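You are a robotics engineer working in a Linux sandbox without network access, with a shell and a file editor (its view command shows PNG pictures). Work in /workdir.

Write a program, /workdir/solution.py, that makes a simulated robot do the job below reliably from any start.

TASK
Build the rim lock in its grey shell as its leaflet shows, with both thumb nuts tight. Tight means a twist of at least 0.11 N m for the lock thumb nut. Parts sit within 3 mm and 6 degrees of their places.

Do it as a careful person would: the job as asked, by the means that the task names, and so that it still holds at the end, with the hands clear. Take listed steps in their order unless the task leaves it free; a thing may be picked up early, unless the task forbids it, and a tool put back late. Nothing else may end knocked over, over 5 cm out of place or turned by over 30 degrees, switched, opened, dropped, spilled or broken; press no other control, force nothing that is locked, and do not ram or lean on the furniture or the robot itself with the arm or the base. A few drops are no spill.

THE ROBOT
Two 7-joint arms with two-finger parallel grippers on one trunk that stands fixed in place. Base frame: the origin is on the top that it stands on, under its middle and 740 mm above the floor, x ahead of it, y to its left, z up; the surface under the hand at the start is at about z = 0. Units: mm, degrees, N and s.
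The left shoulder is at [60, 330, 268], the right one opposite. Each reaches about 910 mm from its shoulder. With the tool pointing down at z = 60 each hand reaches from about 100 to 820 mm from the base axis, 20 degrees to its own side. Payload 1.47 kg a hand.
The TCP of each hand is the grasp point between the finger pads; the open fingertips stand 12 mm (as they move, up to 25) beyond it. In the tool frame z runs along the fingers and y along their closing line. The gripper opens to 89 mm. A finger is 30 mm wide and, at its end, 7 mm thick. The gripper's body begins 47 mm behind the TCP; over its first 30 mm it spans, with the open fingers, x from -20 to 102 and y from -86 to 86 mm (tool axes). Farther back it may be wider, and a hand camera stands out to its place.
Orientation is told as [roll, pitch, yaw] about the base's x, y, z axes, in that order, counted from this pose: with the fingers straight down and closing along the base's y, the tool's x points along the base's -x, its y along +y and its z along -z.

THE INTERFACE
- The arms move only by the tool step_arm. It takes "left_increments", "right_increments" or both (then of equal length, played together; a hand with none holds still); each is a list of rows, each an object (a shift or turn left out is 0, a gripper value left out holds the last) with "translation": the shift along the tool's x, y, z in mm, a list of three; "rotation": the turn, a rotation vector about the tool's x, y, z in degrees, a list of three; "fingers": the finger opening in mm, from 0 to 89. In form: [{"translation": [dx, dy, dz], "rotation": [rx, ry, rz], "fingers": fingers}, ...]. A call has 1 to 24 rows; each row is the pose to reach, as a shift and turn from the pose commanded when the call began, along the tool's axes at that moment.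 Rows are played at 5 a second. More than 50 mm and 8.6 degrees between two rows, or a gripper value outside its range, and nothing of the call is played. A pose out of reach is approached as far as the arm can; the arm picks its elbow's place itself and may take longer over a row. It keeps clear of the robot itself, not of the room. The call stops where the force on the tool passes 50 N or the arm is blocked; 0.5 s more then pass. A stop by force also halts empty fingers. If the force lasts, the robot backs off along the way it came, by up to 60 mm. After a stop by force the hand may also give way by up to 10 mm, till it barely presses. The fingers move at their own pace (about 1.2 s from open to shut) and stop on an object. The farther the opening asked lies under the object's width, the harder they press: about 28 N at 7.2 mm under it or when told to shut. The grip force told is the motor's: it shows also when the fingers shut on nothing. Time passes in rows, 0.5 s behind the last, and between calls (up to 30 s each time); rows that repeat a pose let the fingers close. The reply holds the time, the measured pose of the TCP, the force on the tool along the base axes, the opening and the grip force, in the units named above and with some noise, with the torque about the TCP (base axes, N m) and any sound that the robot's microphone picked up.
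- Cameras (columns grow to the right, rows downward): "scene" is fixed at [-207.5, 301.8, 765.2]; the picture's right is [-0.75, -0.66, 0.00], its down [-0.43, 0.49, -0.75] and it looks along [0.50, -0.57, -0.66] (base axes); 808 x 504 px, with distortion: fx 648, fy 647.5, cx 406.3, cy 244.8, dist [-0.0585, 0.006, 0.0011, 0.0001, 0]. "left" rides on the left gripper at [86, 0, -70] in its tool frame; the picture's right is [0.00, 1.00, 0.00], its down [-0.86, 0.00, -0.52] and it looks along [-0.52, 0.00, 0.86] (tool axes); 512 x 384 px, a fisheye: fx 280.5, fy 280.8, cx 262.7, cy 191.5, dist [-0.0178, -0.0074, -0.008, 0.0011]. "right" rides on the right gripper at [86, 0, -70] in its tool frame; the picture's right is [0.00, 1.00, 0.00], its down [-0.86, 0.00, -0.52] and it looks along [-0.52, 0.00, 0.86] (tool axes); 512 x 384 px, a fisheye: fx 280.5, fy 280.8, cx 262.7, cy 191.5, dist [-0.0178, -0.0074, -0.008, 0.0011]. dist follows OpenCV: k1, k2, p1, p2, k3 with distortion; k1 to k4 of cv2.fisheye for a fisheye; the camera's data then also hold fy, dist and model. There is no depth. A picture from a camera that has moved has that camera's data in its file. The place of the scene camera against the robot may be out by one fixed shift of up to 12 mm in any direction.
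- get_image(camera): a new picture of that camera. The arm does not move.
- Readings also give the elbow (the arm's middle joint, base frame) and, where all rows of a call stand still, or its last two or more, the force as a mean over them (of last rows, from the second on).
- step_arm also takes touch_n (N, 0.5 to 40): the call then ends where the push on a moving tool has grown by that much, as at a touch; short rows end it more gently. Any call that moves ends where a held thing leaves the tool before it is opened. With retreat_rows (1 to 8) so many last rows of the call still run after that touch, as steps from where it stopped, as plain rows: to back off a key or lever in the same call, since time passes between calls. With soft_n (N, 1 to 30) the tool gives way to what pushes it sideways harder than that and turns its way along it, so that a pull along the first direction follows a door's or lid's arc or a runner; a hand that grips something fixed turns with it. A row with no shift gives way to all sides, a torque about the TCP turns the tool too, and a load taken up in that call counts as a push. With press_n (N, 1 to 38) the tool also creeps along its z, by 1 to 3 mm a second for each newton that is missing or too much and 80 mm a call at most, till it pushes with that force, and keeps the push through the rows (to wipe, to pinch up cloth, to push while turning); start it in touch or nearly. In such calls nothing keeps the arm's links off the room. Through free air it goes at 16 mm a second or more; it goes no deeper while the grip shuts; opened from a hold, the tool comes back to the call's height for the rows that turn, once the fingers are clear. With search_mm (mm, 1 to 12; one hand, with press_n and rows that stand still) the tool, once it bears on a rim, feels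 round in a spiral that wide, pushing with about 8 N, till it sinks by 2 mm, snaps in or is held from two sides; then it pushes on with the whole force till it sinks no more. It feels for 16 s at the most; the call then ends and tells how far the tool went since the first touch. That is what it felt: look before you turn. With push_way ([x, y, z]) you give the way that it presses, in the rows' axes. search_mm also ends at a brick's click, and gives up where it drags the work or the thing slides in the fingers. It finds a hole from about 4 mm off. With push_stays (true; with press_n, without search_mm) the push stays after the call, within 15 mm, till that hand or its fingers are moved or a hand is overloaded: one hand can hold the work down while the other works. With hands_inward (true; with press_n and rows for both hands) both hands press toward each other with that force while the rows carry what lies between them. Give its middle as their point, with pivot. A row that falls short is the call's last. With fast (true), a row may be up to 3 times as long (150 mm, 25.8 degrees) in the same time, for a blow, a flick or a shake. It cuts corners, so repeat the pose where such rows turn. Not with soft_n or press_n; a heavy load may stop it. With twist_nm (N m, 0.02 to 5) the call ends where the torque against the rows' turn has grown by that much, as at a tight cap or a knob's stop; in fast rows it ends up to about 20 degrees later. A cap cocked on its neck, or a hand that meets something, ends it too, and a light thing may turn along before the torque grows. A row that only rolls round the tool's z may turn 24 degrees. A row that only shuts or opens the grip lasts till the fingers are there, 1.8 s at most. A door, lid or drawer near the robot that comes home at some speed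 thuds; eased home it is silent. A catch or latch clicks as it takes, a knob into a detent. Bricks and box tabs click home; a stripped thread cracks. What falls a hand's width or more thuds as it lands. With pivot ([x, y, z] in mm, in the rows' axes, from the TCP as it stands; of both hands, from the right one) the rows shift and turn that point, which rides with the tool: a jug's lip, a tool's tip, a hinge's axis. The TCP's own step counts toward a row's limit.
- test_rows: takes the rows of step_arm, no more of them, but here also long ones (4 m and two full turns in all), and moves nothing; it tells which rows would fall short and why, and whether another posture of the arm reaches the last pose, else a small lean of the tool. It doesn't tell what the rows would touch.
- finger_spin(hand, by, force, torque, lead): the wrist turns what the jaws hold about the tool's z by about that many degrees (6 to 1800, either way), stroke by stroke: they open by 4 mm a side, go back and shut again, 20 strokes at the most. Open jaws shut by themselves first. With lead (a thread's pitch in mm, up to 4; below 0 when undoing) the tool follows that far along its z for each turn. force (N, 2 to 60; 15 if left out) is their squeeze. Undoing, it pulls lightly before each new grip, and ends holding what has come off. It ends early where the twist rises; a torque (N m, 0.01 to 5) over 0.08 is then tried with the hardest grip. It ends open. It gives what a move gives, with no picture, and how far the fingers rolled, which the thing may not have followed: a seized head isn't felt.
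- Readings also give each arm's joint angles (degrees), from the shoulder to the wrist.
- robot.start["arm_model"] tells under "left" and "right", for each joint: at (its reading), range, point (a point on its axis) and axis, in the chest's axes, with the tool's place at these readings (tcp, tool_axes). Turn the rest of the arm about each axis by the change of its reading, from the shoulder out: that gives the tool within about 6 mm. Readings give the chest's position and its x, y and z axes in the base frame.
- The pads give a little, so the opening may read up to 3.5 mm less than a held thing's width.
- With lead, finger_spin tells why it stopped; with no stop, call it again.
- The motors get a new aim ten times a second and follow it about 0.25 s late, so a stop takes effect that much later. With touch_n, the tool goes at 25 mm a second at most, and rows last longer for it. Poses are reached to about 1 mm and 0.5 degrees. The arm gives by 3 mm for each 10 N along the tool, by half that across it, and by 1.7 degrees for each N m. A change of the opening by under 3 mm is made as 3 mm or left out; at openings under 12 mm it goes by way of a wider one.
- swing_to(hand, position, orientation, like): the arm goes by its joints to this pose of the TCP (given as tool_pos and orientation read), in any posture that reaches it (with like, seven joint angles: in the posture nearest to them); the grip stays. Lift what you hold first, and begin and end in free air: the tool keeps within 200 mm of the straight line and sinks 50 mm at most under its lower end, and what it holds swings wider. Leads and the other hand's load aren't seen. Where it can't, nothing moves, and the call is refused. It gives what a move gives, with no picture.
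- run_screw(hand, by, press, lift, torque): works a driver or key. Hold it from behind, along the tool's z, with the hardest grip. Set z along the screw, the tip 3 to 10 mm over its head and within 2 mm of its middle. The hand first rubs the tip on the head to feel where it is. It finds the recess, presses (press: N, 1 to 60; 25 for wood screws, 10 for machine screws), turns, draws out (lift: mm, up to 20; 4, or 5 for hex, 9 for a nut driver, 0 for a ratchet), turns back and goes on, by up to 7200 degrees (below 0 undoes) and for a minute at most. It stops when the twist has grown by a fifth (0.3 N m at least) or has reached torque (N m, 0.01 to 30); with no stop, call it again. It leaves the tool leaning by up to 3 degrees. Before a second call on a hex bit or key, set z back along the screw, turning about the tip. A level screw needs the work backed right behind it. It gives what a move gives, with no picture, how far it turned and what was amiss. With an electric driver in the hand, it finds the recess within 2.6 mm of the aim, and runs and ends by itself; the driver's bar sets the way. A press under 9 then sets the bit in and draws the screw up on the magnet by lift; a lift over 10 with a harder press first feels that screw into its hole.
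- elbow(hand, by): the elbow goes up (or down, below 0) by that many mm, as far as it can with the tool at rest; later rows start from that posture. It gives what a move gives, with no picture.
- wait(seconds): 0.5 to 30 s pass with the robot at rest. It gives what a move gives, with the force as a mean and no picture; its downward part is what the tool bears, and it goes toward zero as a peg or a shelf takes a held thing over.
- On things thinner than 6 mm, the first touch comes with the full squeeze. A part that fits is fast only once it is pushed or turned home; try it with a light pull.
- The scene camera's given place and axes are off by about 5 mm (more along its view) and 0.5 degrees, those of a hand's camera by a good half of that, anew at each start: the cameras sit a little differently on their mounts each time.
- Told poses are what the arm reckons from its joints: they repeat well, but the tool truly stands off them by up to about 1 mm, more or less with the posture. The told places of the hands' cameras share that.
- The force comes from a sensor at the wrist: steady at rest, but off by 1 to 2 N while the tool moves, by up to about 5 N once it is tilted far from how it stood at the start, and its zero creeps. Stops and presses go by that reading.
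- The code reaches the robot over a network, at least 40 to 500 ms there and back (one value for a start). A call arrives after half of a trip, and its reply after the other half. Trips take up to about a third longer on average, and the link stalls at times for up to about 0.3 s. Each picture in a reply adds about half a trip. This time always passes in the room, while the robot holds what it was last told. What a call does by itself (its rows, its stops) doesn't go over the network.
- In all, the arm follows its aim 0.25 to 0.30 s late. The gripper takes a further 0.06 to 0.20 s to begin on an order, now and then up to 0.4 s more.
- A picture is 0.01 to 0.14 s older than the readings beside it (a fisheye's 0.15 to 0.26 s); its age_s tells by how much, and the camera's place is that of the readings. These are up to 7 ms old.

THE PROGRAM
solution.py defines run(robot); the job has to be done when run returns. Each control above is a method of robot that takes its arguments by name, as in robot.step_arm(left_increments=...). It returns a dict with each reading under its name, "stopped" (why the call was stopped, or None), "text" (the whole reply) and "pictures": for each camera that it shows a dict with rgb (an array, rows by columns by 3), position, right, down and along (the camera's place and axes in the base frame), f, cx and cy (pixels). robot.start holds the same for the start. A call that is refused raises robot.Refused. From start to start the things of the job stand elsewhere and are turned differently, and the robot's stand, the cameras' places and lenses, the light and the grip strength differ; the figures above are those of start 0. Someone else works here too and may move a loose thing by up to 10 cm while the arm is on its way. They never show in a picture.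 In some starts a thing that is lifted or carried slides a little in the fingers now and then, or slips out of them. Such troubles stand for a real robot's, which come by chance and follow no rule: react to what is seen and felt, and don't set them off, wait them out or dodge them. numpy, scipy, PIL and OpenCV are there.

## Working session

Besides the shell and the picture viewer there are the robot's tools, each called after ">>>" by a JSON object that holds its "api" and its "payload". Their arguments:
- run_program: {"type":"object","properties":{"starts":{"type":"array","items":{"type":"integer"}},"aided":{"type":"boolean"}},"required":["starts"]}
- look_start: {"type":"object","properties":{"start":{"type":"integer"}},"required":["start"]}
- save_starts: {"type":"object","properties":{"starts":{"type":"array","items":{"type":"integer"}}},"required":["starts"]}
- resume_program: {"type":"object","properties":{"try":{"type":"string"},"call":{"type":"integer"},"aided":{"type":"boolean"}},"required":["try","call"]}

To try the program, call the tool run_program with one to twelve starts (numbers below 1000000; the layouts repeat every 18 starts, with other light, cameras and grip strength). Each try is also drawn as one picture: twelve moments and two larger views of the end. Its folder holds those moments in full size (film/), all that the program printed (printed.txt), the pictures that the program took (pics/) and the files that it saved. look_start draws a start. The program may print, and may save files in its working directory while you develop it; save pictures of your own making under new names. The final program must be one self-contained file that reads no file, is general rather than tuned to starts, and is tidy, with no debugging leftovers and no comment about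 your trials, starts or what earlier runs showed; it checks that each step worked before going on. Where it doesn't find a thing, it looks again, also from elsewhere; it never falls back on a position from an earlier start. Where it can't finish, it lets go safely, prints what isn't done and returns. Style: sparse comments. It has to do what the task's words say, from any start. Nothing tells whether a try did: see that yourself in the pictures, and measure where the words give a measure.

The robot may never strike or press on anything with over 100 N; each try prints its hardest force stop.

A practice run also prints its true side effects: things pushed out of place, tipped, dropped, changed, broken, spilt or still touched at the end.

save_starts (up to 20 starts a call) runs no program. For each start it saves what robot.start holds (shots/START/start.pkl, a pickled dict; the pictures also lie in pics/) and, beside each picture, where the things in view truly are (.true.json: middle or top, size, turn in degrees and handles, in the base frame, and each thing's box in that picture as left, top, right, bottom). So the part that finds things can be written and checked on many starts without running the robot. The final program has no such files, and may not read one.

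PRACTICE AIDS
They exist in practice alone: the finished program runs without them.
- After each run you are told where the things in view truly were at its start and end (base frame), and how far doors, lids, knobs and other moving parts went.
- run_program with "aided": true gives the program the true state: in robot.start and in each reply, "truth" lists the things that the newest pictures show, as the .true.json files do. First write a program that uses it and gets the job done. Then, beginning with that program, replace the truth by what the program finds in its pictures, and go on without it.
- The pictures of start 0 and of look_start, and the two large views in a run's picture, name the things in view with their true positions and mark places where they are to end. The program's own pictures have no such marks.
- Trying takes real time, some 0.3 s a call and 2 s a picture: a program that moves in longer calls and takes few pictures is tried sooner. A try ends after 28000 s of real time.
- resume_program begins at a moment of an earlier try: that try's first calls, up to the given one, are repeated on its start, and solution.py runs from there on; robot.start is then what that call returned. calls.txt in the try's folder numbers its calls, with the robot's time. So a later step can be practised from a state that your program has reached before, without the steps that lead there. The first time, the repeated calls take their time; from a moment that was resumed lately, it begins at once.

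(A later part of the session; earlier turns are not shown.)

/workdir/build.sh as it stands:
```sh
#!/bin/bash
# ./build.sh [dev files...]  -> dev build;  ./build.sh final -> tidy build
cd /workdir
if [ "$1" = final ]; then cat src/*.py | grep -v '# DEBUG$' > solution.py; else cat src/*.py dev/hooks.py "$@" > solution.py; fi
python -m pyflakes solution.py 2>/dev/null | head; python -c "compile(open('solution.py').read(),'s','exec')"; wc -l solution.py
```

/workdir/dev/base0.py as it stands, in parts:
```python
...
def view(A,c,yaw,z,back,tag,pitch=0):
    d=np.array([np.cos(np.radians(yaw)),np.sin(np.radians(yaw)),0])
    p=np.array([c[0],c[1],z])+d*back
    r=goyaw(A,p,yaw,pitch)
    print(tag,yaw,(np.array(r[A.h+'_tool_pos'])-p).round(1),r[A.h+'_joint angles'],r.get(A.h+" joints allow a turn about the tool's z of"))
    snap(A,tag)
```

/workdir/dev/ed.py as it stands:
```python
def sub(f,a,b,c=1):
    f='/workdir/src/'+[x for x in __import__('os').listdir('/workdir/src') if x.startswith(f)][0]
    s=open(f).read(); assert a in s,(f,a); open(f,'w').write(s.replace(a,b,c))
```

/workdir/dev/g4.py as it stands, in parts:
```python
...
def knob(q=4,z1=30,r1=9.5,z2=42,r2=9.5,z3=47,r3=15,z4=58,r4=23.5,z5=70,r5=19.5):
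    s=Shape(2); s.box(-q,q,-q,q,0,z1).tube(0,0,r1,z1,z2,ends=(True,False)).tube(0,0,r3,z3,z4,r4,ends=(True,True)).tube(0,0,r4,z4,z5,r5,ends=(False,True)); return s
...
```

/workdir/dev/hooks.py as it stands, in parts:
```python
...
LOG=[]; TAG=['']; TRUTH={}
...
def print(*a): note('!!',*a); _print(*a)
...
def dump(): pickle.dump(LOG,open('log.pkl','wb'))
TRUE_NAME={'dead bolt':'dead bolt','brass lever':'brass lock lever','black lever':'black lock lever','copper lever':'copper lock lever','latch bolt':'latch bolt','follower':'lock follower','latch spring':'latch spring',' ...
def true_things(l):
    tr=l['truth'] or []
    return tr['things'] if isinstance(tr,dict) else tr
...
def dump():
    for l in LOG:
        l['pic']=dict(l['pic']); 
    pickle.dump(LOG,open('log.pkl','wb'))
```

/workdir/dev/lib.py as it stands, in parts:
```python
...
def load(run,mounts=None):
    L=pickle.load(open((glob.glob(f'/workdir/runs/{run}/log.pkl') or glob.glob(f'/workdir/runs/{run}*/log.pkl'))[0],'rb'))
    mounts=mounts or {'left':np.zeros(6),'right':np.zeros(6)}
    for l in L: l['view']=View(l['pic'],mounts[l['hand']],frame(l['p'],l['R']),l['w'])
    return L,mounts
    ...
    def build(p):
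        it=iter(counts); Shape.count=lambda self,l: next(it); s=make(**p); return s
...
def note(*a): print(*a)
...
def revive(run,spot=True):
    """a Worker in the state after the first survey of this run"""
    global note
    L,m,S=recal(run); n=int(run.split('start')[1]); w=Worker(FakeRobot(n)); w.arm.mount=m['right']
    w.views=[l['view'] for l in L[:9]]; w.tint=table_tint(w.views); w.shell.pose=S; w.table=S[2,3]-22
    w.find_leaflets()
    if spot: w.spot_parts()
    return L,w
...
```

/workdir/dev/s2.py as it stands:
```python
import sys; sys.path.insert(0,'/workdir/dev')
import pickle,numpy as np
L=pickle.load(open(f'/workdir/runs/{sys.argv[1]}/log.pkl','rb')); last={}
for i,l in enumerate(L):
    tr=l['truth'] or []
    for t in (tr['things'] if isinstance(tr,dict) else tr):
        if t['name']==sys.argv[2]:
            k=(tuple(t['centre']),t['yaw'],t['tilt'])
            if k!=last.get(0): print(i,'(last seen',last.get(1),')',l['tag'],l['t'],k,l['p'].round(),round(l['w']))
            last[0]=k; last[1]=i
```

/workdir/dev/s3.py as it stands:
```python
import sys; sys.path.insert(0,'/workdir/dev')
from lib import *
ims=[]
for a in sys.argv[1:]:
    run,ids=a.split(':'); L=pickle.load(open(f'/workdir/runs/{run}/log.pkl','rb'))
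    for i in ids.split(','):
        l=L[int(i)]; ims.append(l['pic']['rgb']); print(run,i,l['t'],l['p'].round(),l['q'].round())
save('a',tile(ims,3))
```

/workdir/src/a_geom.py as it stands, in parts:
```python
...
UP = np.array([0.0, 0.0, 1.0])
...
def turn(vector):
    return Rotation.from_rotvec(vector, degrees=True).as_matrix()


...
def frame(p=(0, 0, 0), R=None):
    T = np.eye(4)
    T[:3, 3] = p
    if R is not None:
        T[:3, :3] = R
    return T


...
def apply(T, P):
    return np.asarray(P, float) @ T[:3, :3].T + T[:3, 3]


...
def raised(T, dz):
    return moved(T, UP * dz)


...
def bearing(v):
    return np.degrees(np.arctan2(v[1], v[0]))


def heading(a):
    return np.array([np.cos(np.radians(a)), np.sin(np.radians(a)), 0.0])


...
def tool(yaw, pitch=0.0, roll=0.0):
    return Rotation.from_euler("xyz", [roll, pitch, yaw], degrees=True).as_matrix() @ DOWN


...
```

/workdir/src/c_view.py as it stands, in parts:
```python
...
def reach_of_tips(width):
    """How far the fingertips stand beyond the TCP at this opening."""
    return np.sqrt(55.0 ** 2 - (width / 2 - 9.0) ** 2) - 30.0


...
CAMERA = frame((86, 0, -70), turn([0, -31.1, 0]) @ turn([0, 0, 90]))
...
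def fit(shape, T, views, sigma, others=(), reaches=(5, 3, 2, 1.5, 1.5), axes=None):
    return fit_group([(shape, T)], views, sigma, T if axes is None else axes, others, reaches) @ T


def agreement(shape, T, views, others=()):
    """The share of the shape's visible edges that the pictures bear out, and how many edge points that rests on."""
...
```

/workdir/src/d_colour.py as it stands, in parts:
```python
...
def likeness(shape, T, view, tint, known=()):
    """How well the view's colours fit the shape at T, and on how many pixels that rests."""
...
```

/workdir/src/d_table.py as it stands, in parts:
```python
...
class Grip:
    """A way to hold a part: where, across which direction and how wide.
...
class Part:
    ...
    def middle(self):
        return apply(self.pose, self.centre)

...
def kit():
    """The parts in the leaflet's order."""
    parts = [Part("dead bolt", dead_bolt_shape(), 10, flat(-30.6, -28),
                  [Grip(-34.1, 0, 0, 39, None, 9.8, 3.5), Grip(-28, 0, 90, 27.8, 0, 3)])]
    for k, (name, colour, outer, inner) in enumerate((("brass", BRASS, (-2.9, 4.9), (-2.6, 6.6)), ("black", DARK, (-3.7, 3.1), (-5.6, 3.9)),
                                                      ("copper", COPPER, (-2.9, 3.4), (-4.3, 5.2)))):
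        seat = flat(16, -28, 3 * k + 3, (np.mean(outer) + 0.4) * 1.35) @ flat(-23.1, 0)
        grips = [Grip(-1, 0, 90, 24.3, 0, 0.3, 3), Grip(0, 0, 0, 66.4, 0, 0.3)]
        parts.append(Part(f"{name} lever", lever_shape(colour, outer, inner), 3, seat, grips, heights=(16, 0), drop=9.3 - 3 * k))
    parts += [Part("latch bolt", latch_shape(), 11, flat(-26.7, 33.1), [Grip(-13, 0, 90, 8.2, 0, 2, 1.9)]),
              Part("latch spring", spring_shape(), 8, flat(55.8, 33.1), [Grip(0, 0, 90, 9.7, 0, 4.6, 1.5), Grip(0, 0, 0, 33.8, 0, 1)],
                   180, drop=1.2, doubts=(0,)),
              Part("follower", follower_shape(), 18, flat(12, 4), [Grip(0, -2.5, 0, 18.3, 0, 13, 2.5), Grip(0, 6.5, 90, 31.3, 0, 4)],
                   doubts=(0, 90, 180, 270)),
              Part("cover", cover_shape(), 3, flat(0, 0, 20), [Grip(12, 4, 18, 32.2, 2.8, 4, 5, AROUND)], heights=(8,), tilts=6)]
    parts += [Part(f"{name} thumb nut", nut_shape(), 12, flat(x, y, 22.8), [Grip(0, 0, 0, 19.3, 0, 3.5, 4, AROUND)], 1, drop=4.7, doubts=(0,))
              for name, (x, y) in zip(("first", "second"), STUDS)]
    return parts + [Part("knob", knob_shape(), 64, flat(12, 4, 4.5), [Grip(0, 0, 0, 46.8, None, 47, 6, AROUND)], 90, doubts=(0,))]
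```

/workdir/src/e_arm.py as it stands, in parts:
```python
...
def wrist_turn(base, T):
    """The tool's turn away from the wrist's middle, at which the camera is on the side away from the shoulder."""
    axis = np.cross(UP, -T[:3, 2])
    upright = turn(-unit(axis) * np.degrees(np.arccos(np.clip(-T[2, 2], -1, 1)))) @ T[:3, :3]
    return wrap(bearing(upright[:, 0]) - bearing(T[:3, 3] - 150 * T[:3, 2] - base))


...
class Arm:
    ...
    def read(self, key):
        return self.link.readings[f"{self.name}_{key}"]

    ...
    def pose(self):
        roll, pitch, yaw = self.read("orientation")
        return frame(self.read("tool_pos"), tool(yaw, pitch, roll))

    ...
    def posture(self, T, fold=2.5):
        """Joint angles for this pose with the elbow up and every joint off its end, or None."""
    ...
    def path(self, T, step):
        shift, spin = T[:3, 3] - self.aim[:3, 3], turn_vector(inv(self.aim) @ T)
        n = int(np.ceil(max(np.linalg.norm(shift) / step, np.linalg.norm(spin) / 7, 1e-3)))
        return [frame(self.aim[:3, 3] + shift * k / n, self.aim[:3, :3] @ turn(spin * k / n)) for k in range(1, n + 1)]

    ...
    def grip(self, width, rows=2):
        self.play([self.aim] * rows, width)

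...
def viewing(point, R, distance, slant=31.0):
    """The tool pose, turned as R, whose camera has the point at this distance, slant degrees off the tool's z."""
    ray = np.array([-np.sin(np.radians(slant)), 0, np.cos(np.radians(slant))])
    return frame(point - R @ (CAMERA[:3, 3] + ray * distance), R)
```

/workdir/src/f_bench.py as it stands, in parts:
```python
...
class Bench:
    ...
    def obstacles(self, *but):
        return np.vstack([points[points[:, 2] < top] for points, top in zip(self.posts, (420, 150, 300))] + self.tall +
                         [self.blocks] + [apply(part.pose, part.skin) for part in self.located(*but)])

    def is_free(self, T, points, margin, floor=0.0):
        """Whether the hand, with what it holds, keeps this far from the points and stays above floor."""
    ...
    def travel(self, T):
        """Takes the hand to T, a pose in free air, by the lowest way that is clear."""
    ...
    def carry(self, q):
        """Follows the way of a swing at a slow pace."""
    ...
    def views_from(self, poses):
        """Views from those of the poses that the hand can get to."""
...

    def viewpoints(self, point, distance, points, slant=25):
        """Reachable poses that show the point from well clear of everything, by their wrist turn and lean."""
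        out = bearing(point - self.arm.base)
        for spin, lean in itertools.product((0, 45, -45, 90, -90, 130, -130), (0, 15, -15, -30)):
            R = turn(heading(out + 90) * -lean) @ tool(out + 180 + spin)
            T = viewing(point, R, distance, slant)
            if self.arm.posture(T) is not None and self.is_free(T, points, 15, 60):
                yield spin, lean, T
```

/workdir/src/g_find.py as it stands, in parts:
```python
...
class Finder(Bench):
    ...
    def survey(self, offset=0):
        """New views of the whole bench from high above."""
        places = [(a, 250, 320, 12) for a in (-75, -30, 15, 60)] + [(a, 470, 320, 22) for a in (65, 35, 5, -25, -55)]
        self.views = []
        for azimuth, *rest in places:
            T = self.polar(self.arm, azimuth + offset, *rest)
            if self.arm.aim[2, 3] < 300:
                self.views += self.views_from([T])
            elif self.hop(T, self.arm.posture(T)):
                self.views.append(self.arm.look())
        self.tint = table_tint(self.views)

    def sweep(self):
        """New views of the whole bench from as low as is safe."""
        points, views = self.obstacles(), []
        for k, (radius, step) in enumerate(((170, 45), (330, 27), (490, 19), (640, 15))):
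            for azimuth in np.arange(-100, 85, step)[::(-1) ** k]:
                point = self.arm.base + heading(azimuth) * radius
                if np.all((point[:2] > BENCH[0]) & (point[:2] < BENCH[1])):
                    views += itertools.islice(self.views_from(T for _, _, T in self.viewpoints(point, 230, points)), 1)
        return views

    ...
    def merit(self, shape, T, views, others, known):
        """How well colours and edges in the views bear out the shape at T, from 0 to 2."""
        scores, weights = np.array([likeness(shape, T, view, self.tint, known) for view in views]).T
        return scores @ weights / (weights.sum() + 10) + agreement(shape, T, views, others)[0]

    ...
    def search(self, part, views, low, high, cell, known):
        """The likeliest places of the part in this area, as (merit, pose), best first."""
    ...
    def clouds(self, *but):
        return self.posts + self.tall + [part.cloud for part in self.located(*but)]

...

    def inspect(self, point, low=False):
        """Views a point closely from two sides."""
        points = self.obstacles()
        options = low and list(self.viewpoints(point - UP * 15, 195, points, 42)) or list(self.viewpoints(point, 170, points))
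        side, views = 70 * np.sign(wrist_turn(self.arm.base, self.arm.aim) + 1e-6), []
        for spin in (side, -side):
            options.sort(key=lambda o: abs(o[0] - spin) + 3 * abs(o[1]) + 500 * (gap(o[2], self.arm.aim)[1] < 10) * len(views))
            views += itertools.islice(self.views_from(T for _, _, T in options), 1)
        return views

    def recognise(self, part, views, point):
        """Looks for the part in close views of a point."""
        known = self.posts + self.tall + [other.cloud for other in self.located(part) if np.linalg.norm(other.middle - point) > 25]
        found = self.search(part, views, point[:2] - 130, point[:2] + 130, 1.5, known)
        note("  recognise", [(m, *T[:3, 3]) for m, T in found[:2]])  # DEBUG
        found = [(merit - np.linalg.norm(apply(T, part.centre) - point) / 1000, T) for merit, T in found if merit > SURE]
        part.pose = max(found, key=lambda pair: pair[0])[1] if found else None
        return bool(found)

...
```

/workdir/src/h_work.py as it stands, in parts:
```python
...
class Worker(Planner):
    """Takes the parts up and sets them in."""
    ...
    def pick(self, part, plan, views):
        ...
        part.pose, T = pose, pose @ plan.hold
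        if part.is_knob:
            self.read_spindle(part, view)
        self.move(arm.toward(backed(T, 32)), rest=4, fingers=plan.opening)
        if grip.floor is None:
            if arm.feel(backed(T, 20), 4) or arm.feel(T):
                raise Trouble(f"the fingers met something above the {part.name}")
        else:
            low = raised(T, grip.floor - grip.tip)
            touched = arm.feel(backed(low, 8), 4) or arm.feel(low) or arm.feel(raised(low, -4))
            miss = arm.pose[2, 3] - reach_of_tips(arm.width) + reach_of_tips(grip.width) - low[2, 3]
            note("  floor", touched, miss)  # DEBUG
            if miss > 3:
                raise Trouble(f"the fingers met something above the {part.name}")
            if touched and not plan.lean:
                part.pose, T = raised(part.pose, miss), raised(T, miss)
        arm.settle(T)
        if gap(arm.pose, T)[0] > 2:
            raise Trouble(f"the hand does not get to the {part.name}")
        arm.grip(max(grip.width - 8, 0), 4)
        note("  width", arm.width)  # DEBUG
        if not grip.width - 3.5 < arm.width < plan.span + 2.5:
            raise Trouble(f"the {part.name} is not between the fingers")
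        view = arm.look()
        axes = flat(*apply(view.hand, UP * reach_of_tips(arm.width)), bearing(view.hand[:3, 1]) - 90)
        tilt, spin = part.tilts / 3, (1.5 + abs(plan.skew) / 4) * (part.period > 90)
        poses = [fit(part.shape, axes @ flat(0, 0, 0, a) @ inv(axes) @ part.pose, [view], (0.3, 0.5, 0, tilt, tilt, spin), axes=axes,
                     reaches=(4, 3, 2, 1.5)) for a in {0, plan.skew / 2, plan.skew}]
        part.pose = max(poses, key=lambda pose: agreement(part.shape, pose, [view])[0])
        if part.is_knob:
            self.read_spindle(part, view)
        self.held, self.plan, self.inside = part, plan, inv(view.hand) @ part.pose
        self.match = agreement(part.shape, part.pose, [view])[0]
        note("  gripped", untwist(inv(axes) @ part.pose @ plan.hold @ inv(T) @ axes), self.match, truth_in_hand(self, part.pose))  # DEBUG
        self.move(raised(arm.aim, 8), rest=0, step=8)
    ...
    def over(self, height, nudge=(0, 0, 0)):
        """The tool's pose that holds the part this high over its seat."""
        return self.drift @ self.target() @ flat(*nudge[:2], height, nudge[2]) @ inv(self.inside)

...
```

View /workdir/v/a.png

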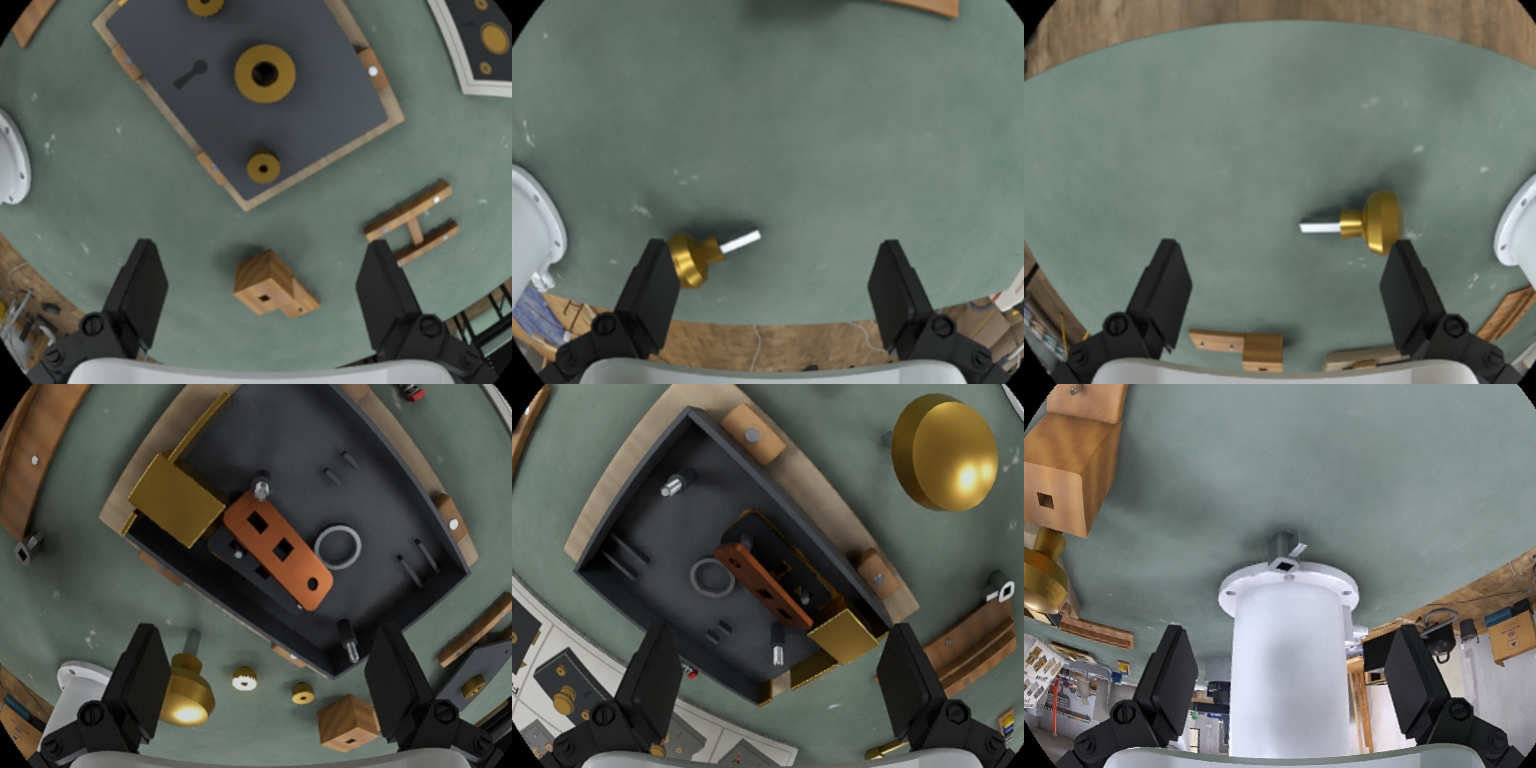

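```bash
cd /workdir; python dev/s2.py 020_start9 "brass lock lever" | head -6; sed -n "/== brass/,/== black/p" runs/020_start9/notes.txt | grep -v "^    shell\|in hand 0.*False\|changed by" | cut -c1-170 | head -24; echo; python dev/s2.py 020_start10 "brass lock lever" | head -12;  sed -n "/== brass/,/== black/p" runs/020_start10/notes.txt | grep -v "^    shell\|in hand 0.*False\|changed by" | sed 's/(right hand): the held thing left the tool; the commanded pose is now the measured one/LEFT/' | cut -c1-170 | head -30; python dev/s2.py 020_start11 "latch bolt" | head -6
```

```text
0 (last seen None )  9.2 ((318.0, -222.0, 18.0), -79.0, 0) [ 125. -572.  320.] 89
32 (last seen 31 ) brass lever 237.3 ((321.0, -221.0, 18.0), -79.0, 0) [ 313. -209.  102.] 89
35 (last seen 34 ) brass lever 268.6 ((325.0, -220.0, 18.0), -79.0, 0) [ 327. -234.  102.] 88
38 (last seen 37 ) brass lever 294.3 ((325.0, -219.0, 18.0), -79.0, 0) [ 326. -219.   35.] 66
39 (last seen 38 ) brass lever 297.6 ((326.0, -220.0, 66.0), -79.0, 0) [ 326. -220.   84.] 66
40 (last seen 39 ) brass lever 314.9 ((427.0, -194.0, 2.0), -120.0, 0) [ 421. -181.   86.] 89
== brass lever 198.20 29
  recognise ((1.69 317.92 -221.83 16.90) (1.05 317.09 -218.01 0.40))
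  plan (270 0) cost 3.30 opening 34.30 seat True
  pick 1.67 [#31 true [318.0, -222.0, 18.0] yaw -79.0 tilt 0 | est [ 317.9 -221.8   18.4] -79.5]
  floor True -0.70
  width 16.00
!! the brass lever is not between the fingers; trying again
  recognise ((1.68 320.93 -220.75 16.64) (1.02 320.43 -216.83 0.35))
  plan (90 0) cost 4.01 opening 34.30 seat True
  pick 1.68 [#34 true [321.0, -221.0, 18.0] yaw -79.0 tilt 0 | est [ 320.9 -220.8   18.1] -79.3]
  floor True -0.16
  width 16.30
!! the brass lever is not between the fingers; trying again
  recognise ((1.68 325.48 -219.77 16.93) (1.01 326.92 -224.44 0.38))
  plan (0 0) cost 16.02 opening 76.40 seat False
  pick 1.61 [#37 true [325.0, -220.0, 18.0] yaw -79.0 tilt 0 | est [ 325.5 -219.8   18.4] -79.5]
  floor False -1.02
  width 66.00
  gripped (-0.08 -0.30 -0.00 0.00 0.00 -0.17) 0.76 [#38 d [-0.8  0.3 -0.2] dyaw 1 tilt 0/0.0]
  carried 7 (-4.88 0.05 5.00 -0.01 0.36 0.09 -0.46)
  put down (426.00 -194.00) 1.24
  recognise ((1.75 426.68 -194.07 0.85) (0.65 426.71 -193.33 16.25))
  plan (90 0) cost 3.31 opening 34.30 seat True
  pick 1.75 [#42 true [427.0, -194.0, 2.0] yaw -120.0 tilt 0 | est [ 426.7 -194.1    2.4] -120.0]

0 (last seen None )  9.9 ((323.0, -25.0, 18.0), -87.0, 0) [ 125. -572.  320.] 89
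39 (last seen 38 ) brass lever 303.0 ((363.0, -94.0, 2.0), -107.0, 0) [ 353. -153.   86.] 89
44 (last seen 43 ) brass lever 350.4 ((366.0, -88.0, 2.0), -107.0, 0) [356. -82.  87.] 89
47 (last seen 46 ) brass lever 375.9 ((366.0, -88.0, 2.0), -106.0, 0) [367. -88.  21.] 66
48 (last seen 47 ) brass lever 379.5 ((366.0, -88.0, 49.0), -106.0, 0) [367. -88.  68.] 66
49 (last seen 48 ) brass lever 402.1 ((426.0, -68.0, 2.0), 80.0, 0) [418. -56.  86.] 89
52 (last seen 51 ) brass lever 426.5 ((426.0, -67.0, 2.0), 80.0, 0) [427. -68.  27.] 24
53 (last seen 52 ) brass lever 440.1 ((419.0, -99.0, 2.0), 53.0, 0) [ 420. -125.   85.] 89
57 (last seen 56 ) brass lever 476.6 ((322.0, -243.0, 62.0), -88.0, 0) [ 322. -242.   87.] 24
58 (last seen 57 ) brass lever 479.1 ((321.0, -243.0, 47.0), -88.0, 0) [ 322. -242.   72.] 24
59 (last seen 58 ) brass lever 481.6 ((322.0, -243.0, 48.0), -88.0, 0) [ 323. -242.   73.] 24
60 (last seen 59 ) brass lever 495.1 ((322.0, -243.0, 27.0), -88.0, 0) [ 318. -229.  112.] 89
== brass lever 259.30 35
  recognise ((1.73 323.84 -24.43 17.28) (0.75 324.58 -25.32 0.94))
  plan (90 0) cost 2.14 opening 34.30 seat True
  pick 1.77 [#37 true [323.0, -25.0, 18.0] yaw -87.0 tilt 0 | est [323.8 -24.4  18.8] -87.0]
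  floor True -0.47
  width 24.10
  gripped (0.21 -0.38 -0.00 0.00 0.00 -0.27) 0.77 [#38 d [-0.4 -0.3 -0.5] dyaw 0 tilt 0/0.0]
  STOP stopped in row 8 LEFT 104.42 1.26 (344.70 -139.50 98.90) 13.60 ()
!! stopped on the way; trying again
  recognise ((1.82 364.05 -92.80 1.13) (0.69 358.83 -95.45 16.73))
  recognise ((1.76 364.13 -93.20 1.17) (0.64 363.17 -91.96 17.01))
  plan (0 0) cost 18.18 opening 76.40 seat False
  pick 1.81 [#43 true [363.0, -94.0, 2.0] yaw -107.0 tilt 0 | est [364.1 -93.2   2.7] -106.5]
  floor False -0.27
  STOP stopped in row 3 LEFT 6.20 0.29 (366.90 -91.20 26.40) 58.00 ()
  width 58.00
!! the brass lever is not between the fingers; trying again
  recognise ((1.73 367.22 -87.77 1.15) (0.63 367.10 -88.02 16.89))
  plan (180 0) cost 18.45 opening 76.40 seat False
  pick 1.84 [#46 true [366.0, -88.0, 2.0] yaw -107.0 tilt 0 | est [367.2 -87.8   2.6] -106.4]
  floor True 0.27
  width 66.10
  gripped (0.11 0.15 0.00 0.00 0.00 0.11) 0.86 [#47 d [-1.2 -0.4 -0.8] dyaw 0 tilt 0/0.0]
  carried 29 (3.08 0.27 -3.10 -0.24 0.60 0.37 -0.50)
  put down (426.00 -68.00) 0.53
  recognise ((1.75 427.00 -68.02 1.43) (0.66 427.30 -67.15 16.86))
  plan (270 0) cost 3.09 opening 34.30 seat True
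  pick 1.85 [#51 true [426.0, -68.0, 2.0] yaw 80.0 tilt 0 | est [427.  -68.    2.9] 80.2]
  floor True -0.11
  width 24.10
0 (last seen None )  9.9 ((342.0, 102.0, 9.0), 135.0, 0) [ 124. -571.  320.] 89
63 (last seen 62 ) latch bolt 486.2 ((389.0, 119.0, 9.0), 149.0, 0) [330. 110.  92.] 89
68 (last seen 67 ) latch bolt 520.3 ((389.0, 119.0, 9.0), 150.0, 0) [398. 110.  27.] 8
69 (last seen 68 ) latch bolt 534.9 ((404.0, 38.0, 12.0), -176.0, 4) [402.   5.  92.] 89
74 (last seen 73 ) latch bolt 569.9 ((404.0, 38.0, 12.0), -177.0, 3) [415.  35.  26.] 8
75 (last seen 74 ) latch bolt 579.6 ((379.0, -223.0, 73.0), -90.0, 3) [ 383. -211.   87.] 8
```

```bash
cd /workdir; python dev/s3.py 020_start9:29,31,32,34,37,38; head -3 runs/020_start9/notes.txt; sed -n '/== brass/,/== black/p' runs/020_start9/notes.txt | grep -c . ; awk '$2>215 && $2<240' runs/020_start9/calls.txt | tr '\n' ';'
```

```text
020_start9 29 201.6 [ 312. -208.  102.] [ 25. -26.   1. 165.   1.  41.  92.]
020_start9 31 215.3 [ 318. -221.   87.] [ 24. -23.  -1. 166.  -0.  38. 103.]
020_start9 32 237.3 [ 313. -209.  102.] [ 26. -26.  -0. 164.  -0.  41.  93.]
020_start9 34 247.5 [ 321. -220.   86.] [ 20. -22.   4. 165.   2.  37. -80.]
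020_start9 37 280.4 [ 325. -220.   81.] [ 22. -20.   0. 164.   0.  36.  12.]
020_start9 38 294.3 [ 326. -219.   35.] [ 22.  -9.   1. 166.   0.  24.  12.]
floor 0.71 (0.68 -0.41 -3.24 0.09 -0.06 -0.00)
calibrated 11 (0.69 -0.09 -3.85 0.10 -0.06 0.01) (350.14 -449.99 22.34) -90.18 (0.76 8910)
spotted () missing
38
131 215.3 s wait;132 215.5 s get_image;133 217.4 s step_arm;134 219.7 s step_arm;135 221.5 s step_arm;136 222.8 s step_arm;137 223.9 s step_arm;138 225.0 s step_arm;139 226.0 s step_arm;140 228.3 s step_arm;141 230.2 s step_arm;142 231.8 s step_arm;143 234.1 s step_arm;144 235.0 s step_arm;145 236.1 s swing_to;146 237.3 s wait;147 237.4 s get_image;
```

View /workdir/v/a.png

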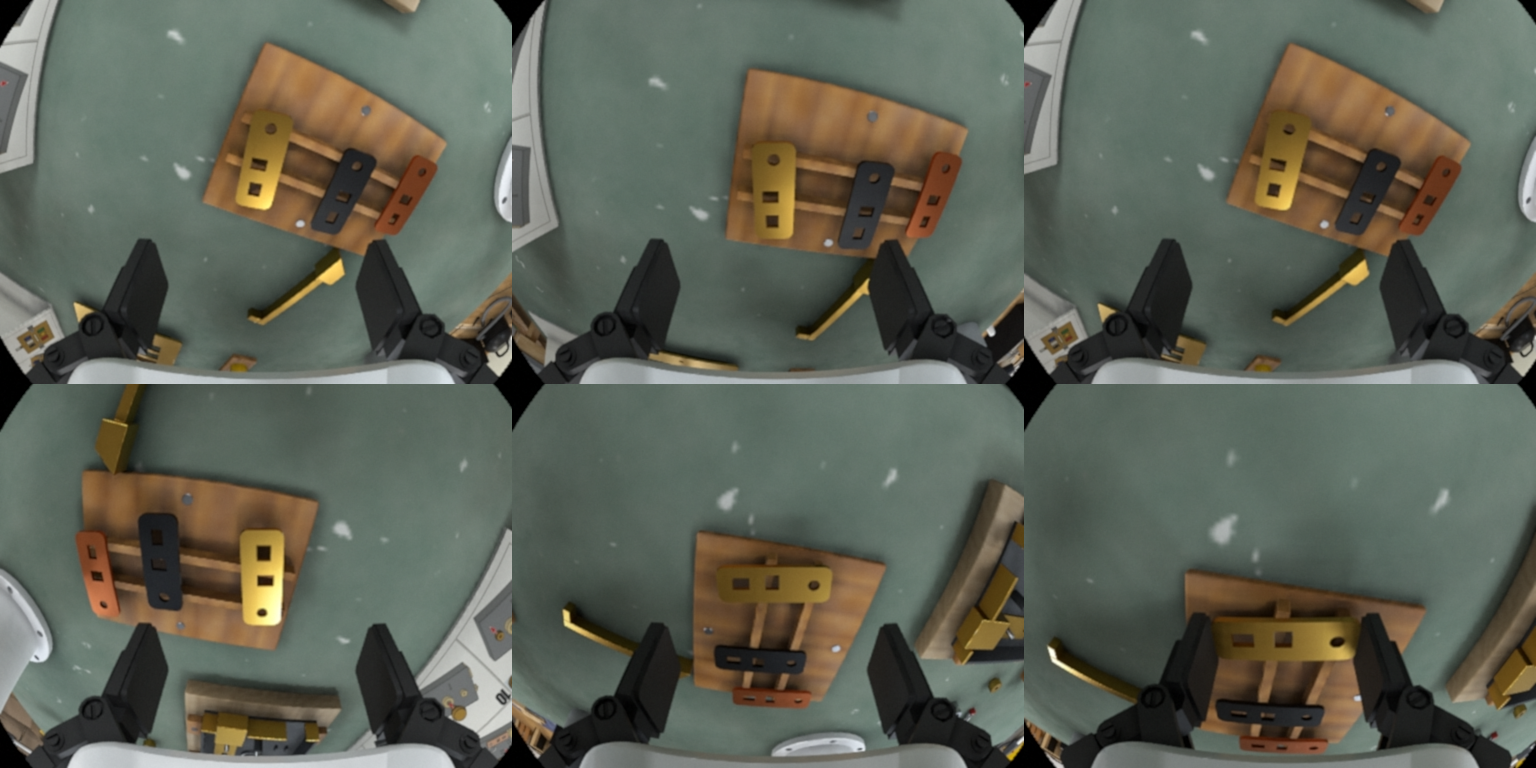

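```bash
cd /workdir
python - <<'E'
import sys; sys.path.insert(0,'dev')
from ed import sub
s=open('src/f_bench.py').read()
s=s[:s.index('    def viewpoints')]+'''    def viewpoints(self, point, distance, slant, spin, avoid=()):
        """Reachable poses that show the point from well clear of everything, best first; spin is the wrist turn wanted."""
        out, points = bearing(point - self.arm.base), self.obstacles()
        shifts = [np.zeros(3)] + [heading(out + a) * 55 for a in (180, 90, -90, 0)]
        options = itertools.product((0, 45, -45, 90, -90, 130, -130), (0, 15, -15, -30), shifts)
        for turned, lean, shift in sorted(options, key=lambda o: abs(o[0] - spin) + 3 * abs(o[1]) + 1.5 * np.linalg.norm(o[2])):
            T = viewing(point + shift, turn(heading(out + 90) * -lean) @ tool(out + 180 + turned), distance, slant)
            eye = apply(T, CAMERA[:3, 3])
            if all(np.linalg.norm(view.eye - eye) > 45 for view in avoid) and self.arm.posture(T) is not None and self.is_free(T, points, 15, 60):
                yield T

    def view_of(self, *arguments):
        """A list of one view from the best viewpoint that the hand can get to, or of none."""
        return list(itertools.islice(self.views_from(itertools.islice(self.viewpoints(*arguments), 12)), 1))
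'''
open('src/f_bench.py','w').write(s)
sub('g_','points, views = self.obstacles(), []\n        for k','views = []\n        for k')
sub('g_','views += itertools.islice(self.views_from(T for _, _, T in self.viewpoints(point, 230, points)), 1)','views += self.view_of(point, 230, 25, 0)')
s=open('src/g_find.py').read()
a,b=s.index('    def inspect'),s.index('    def recognise')
s=s[:a]+'''    def inspect(self, point, low=False, spins=(70, -70), views=()):
        """Adds close views of a point from several sides."""
        side, views = np.sign(wrist_turn(self.arm.base, self.arm.aim) + 1e-6), list(views)
        for spin in spins:
            views += low and self.view_of(point - UP * 15, 195, 42, side * spin, views) or self.view_of(point, 170, 25, side * spin, views)
        return views

'''+s[b:]
open('src/g_find.py','w').write(s)
sub('d_table','Grip(-1, 0, 90, 24.3, 0, 0.3, 3), Grip(0, 0, 0, 66.4, 0, 0.3)','Grip(-1, 0, 90, 24.3, 0, -0.1, 3), Grip(0, 0, 0, 66.4, 0, -0.1)')
sub('h_','(0.3, 0.5, 0, tilt, tilt, spin)','(0.1, 0.5, 0, tilt, tilt, spin)')
sub('h_','''            low = raised(T, grip.floor - grip.tip)
''','''            low = raised(T, grip.floor - grip.tip + reach_of_tips(plan.opening) - reach_of_tips(grip.width))
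''')
sub('h_','miss = arm.pose[2, 3] - reach_of_tips(arm.width) + reach_of_tips(grip.width) - low[2, 3]','miss = arm.pose[2, 3] - low[2, 3]')
E
cat > dev/y2.py <<'E'
def run(robot):
    import os
    n=int(os.getcwd().rsplit('start',1)[-1]) if 'start' in os.getcwd() else int(abs(robot.start['right_tool_pos'][0])*10)
    rng=np.random.default_rng(n); w=Worker(robot); k=int(n%11) if 'start' in os.getcwd() else int(rng.integers(9))
    note('cwd',os.getcwd(),k)
    set_in=w.set_in
    class Done(Exception): pass
    def drop(part):
        if part is not w.parts[k]: return set_in(part)
        w.drift=np.eye(4)
        w.travel(w.over(max(part.clears+19,45-part.seat[2,3]),(*rng.normal(0,14,2),rng.normal(0,12))))
        p=(w.arm.pose@w.inside@frame(part.centre))[:3,3]; p[2]=32
        w.arm.grip(w.arm.width+12,3); w.held=None; part.pose=None; w.arm.grip(89,1); TAG[0]='drop'
        w.inspect(p,spins=(130,45,-45,-130)); note('dropped',part.name,p,truth_of(part))
        raise Done
    def truth_of(part): return [t for t in true_things(LOG[-1]) if t['name']==TRUE_NAME[part.name]]
    w.set_in=drop; w.tighten=lambda p:None
    try: w.build()
    except (Done,Trouble) as e: print(repr(e))
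    finally: dump()
E
./build.sh dev/y2.py; cat > dev/u9.py <<'E'
import sys; sys.path.insert(0,'/workdir/dev')
from lib import *
L,w=revive('020_start8'); p=w.named['follower']; vs=[l['view'] for l in L[75:77]]
T=w.search(p,vs,p.middle[:2]-130,p.middle[:2]+130,1.5,w.clouds(p))[0][1]
print(agreement(p.shape,T,vs),[likeness(p.shape,T,v,w.tint,k) for v in vs for k in (w.posts,())])
for run,name in (('020_start7','latch spring'),('020_start16','latch bolt')):
    L,w=revive(run); p=w.named[name]; print(len(list(w.viewpoints(p.middle,170,25,0))))
E
python dev/u9.py; grep -n "getcwd\|cwd" -r runs/020_start9/printed.txt | head -2; ls runs/020_start9
```

```text
1670 solution.py
spotted [] missing
(np.float64(0.8474359757088622), 172) [(np.float32(0.06341768), np.float64(151.3009774605827)), (np.float32(0.13444902), np.float64(1431.0)), (np.float32(0.0707357), np.float64(155.4859007832046)), (np.float32(0.14350912), np.float64(1425.0))]
spotted [] missing
4
spotted [] missing
29
calls.txt
film
film.png
log.pkl
notes.txt
pics
printed.txt
solution.py
```

```bash
cd /workdir; python - <<'E'
import sys,pickle; sys.path.insert(0,'dev')
from ed import sub
sub('g_','''        return scores @ weights / (weights.sum() + 10) + agreement(shape, T, views, others)[0]''','''        edges = agreement(shape, T, views, others)[0]
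        return scores @ weights / (weights.sum() + 10) + edges + 1.5 * max(edges - 0.6, 0)''')
sub('g_',', from 0 to 2.',': about 1.7 for a true fit.')
P=[pickle.load(open(f'shots/{n}/start.pkl','rb'))['right_tool_pos'] for n in range(18)]
open('dev/hooks.py','a').write(f"STARTS=np.array({[list(map(float,p)) for p in P]})\ndef layout(robot): return int(np.linalg.norm(STARTS-robot.start['right_tool_pos'],axis=1).argmin())\n")
s=open('dev/y2.py').read()
a,b=s.index('    import os'),s.index('    set_in=')
s=s[:a]+"    n=layout(robot); rng=np.random.default_rng(n); w=Worker(robot); k={0:0,1:1,2:2,3:3,4:4,5:2,7:5,8:6,16:4,13:7,17:8,15:10}[n]\n"+s[b:]
open('dev/y2.py','w').write(s)
E
./build.sh dev/y2.py
```

```text
1670 solution.py
```

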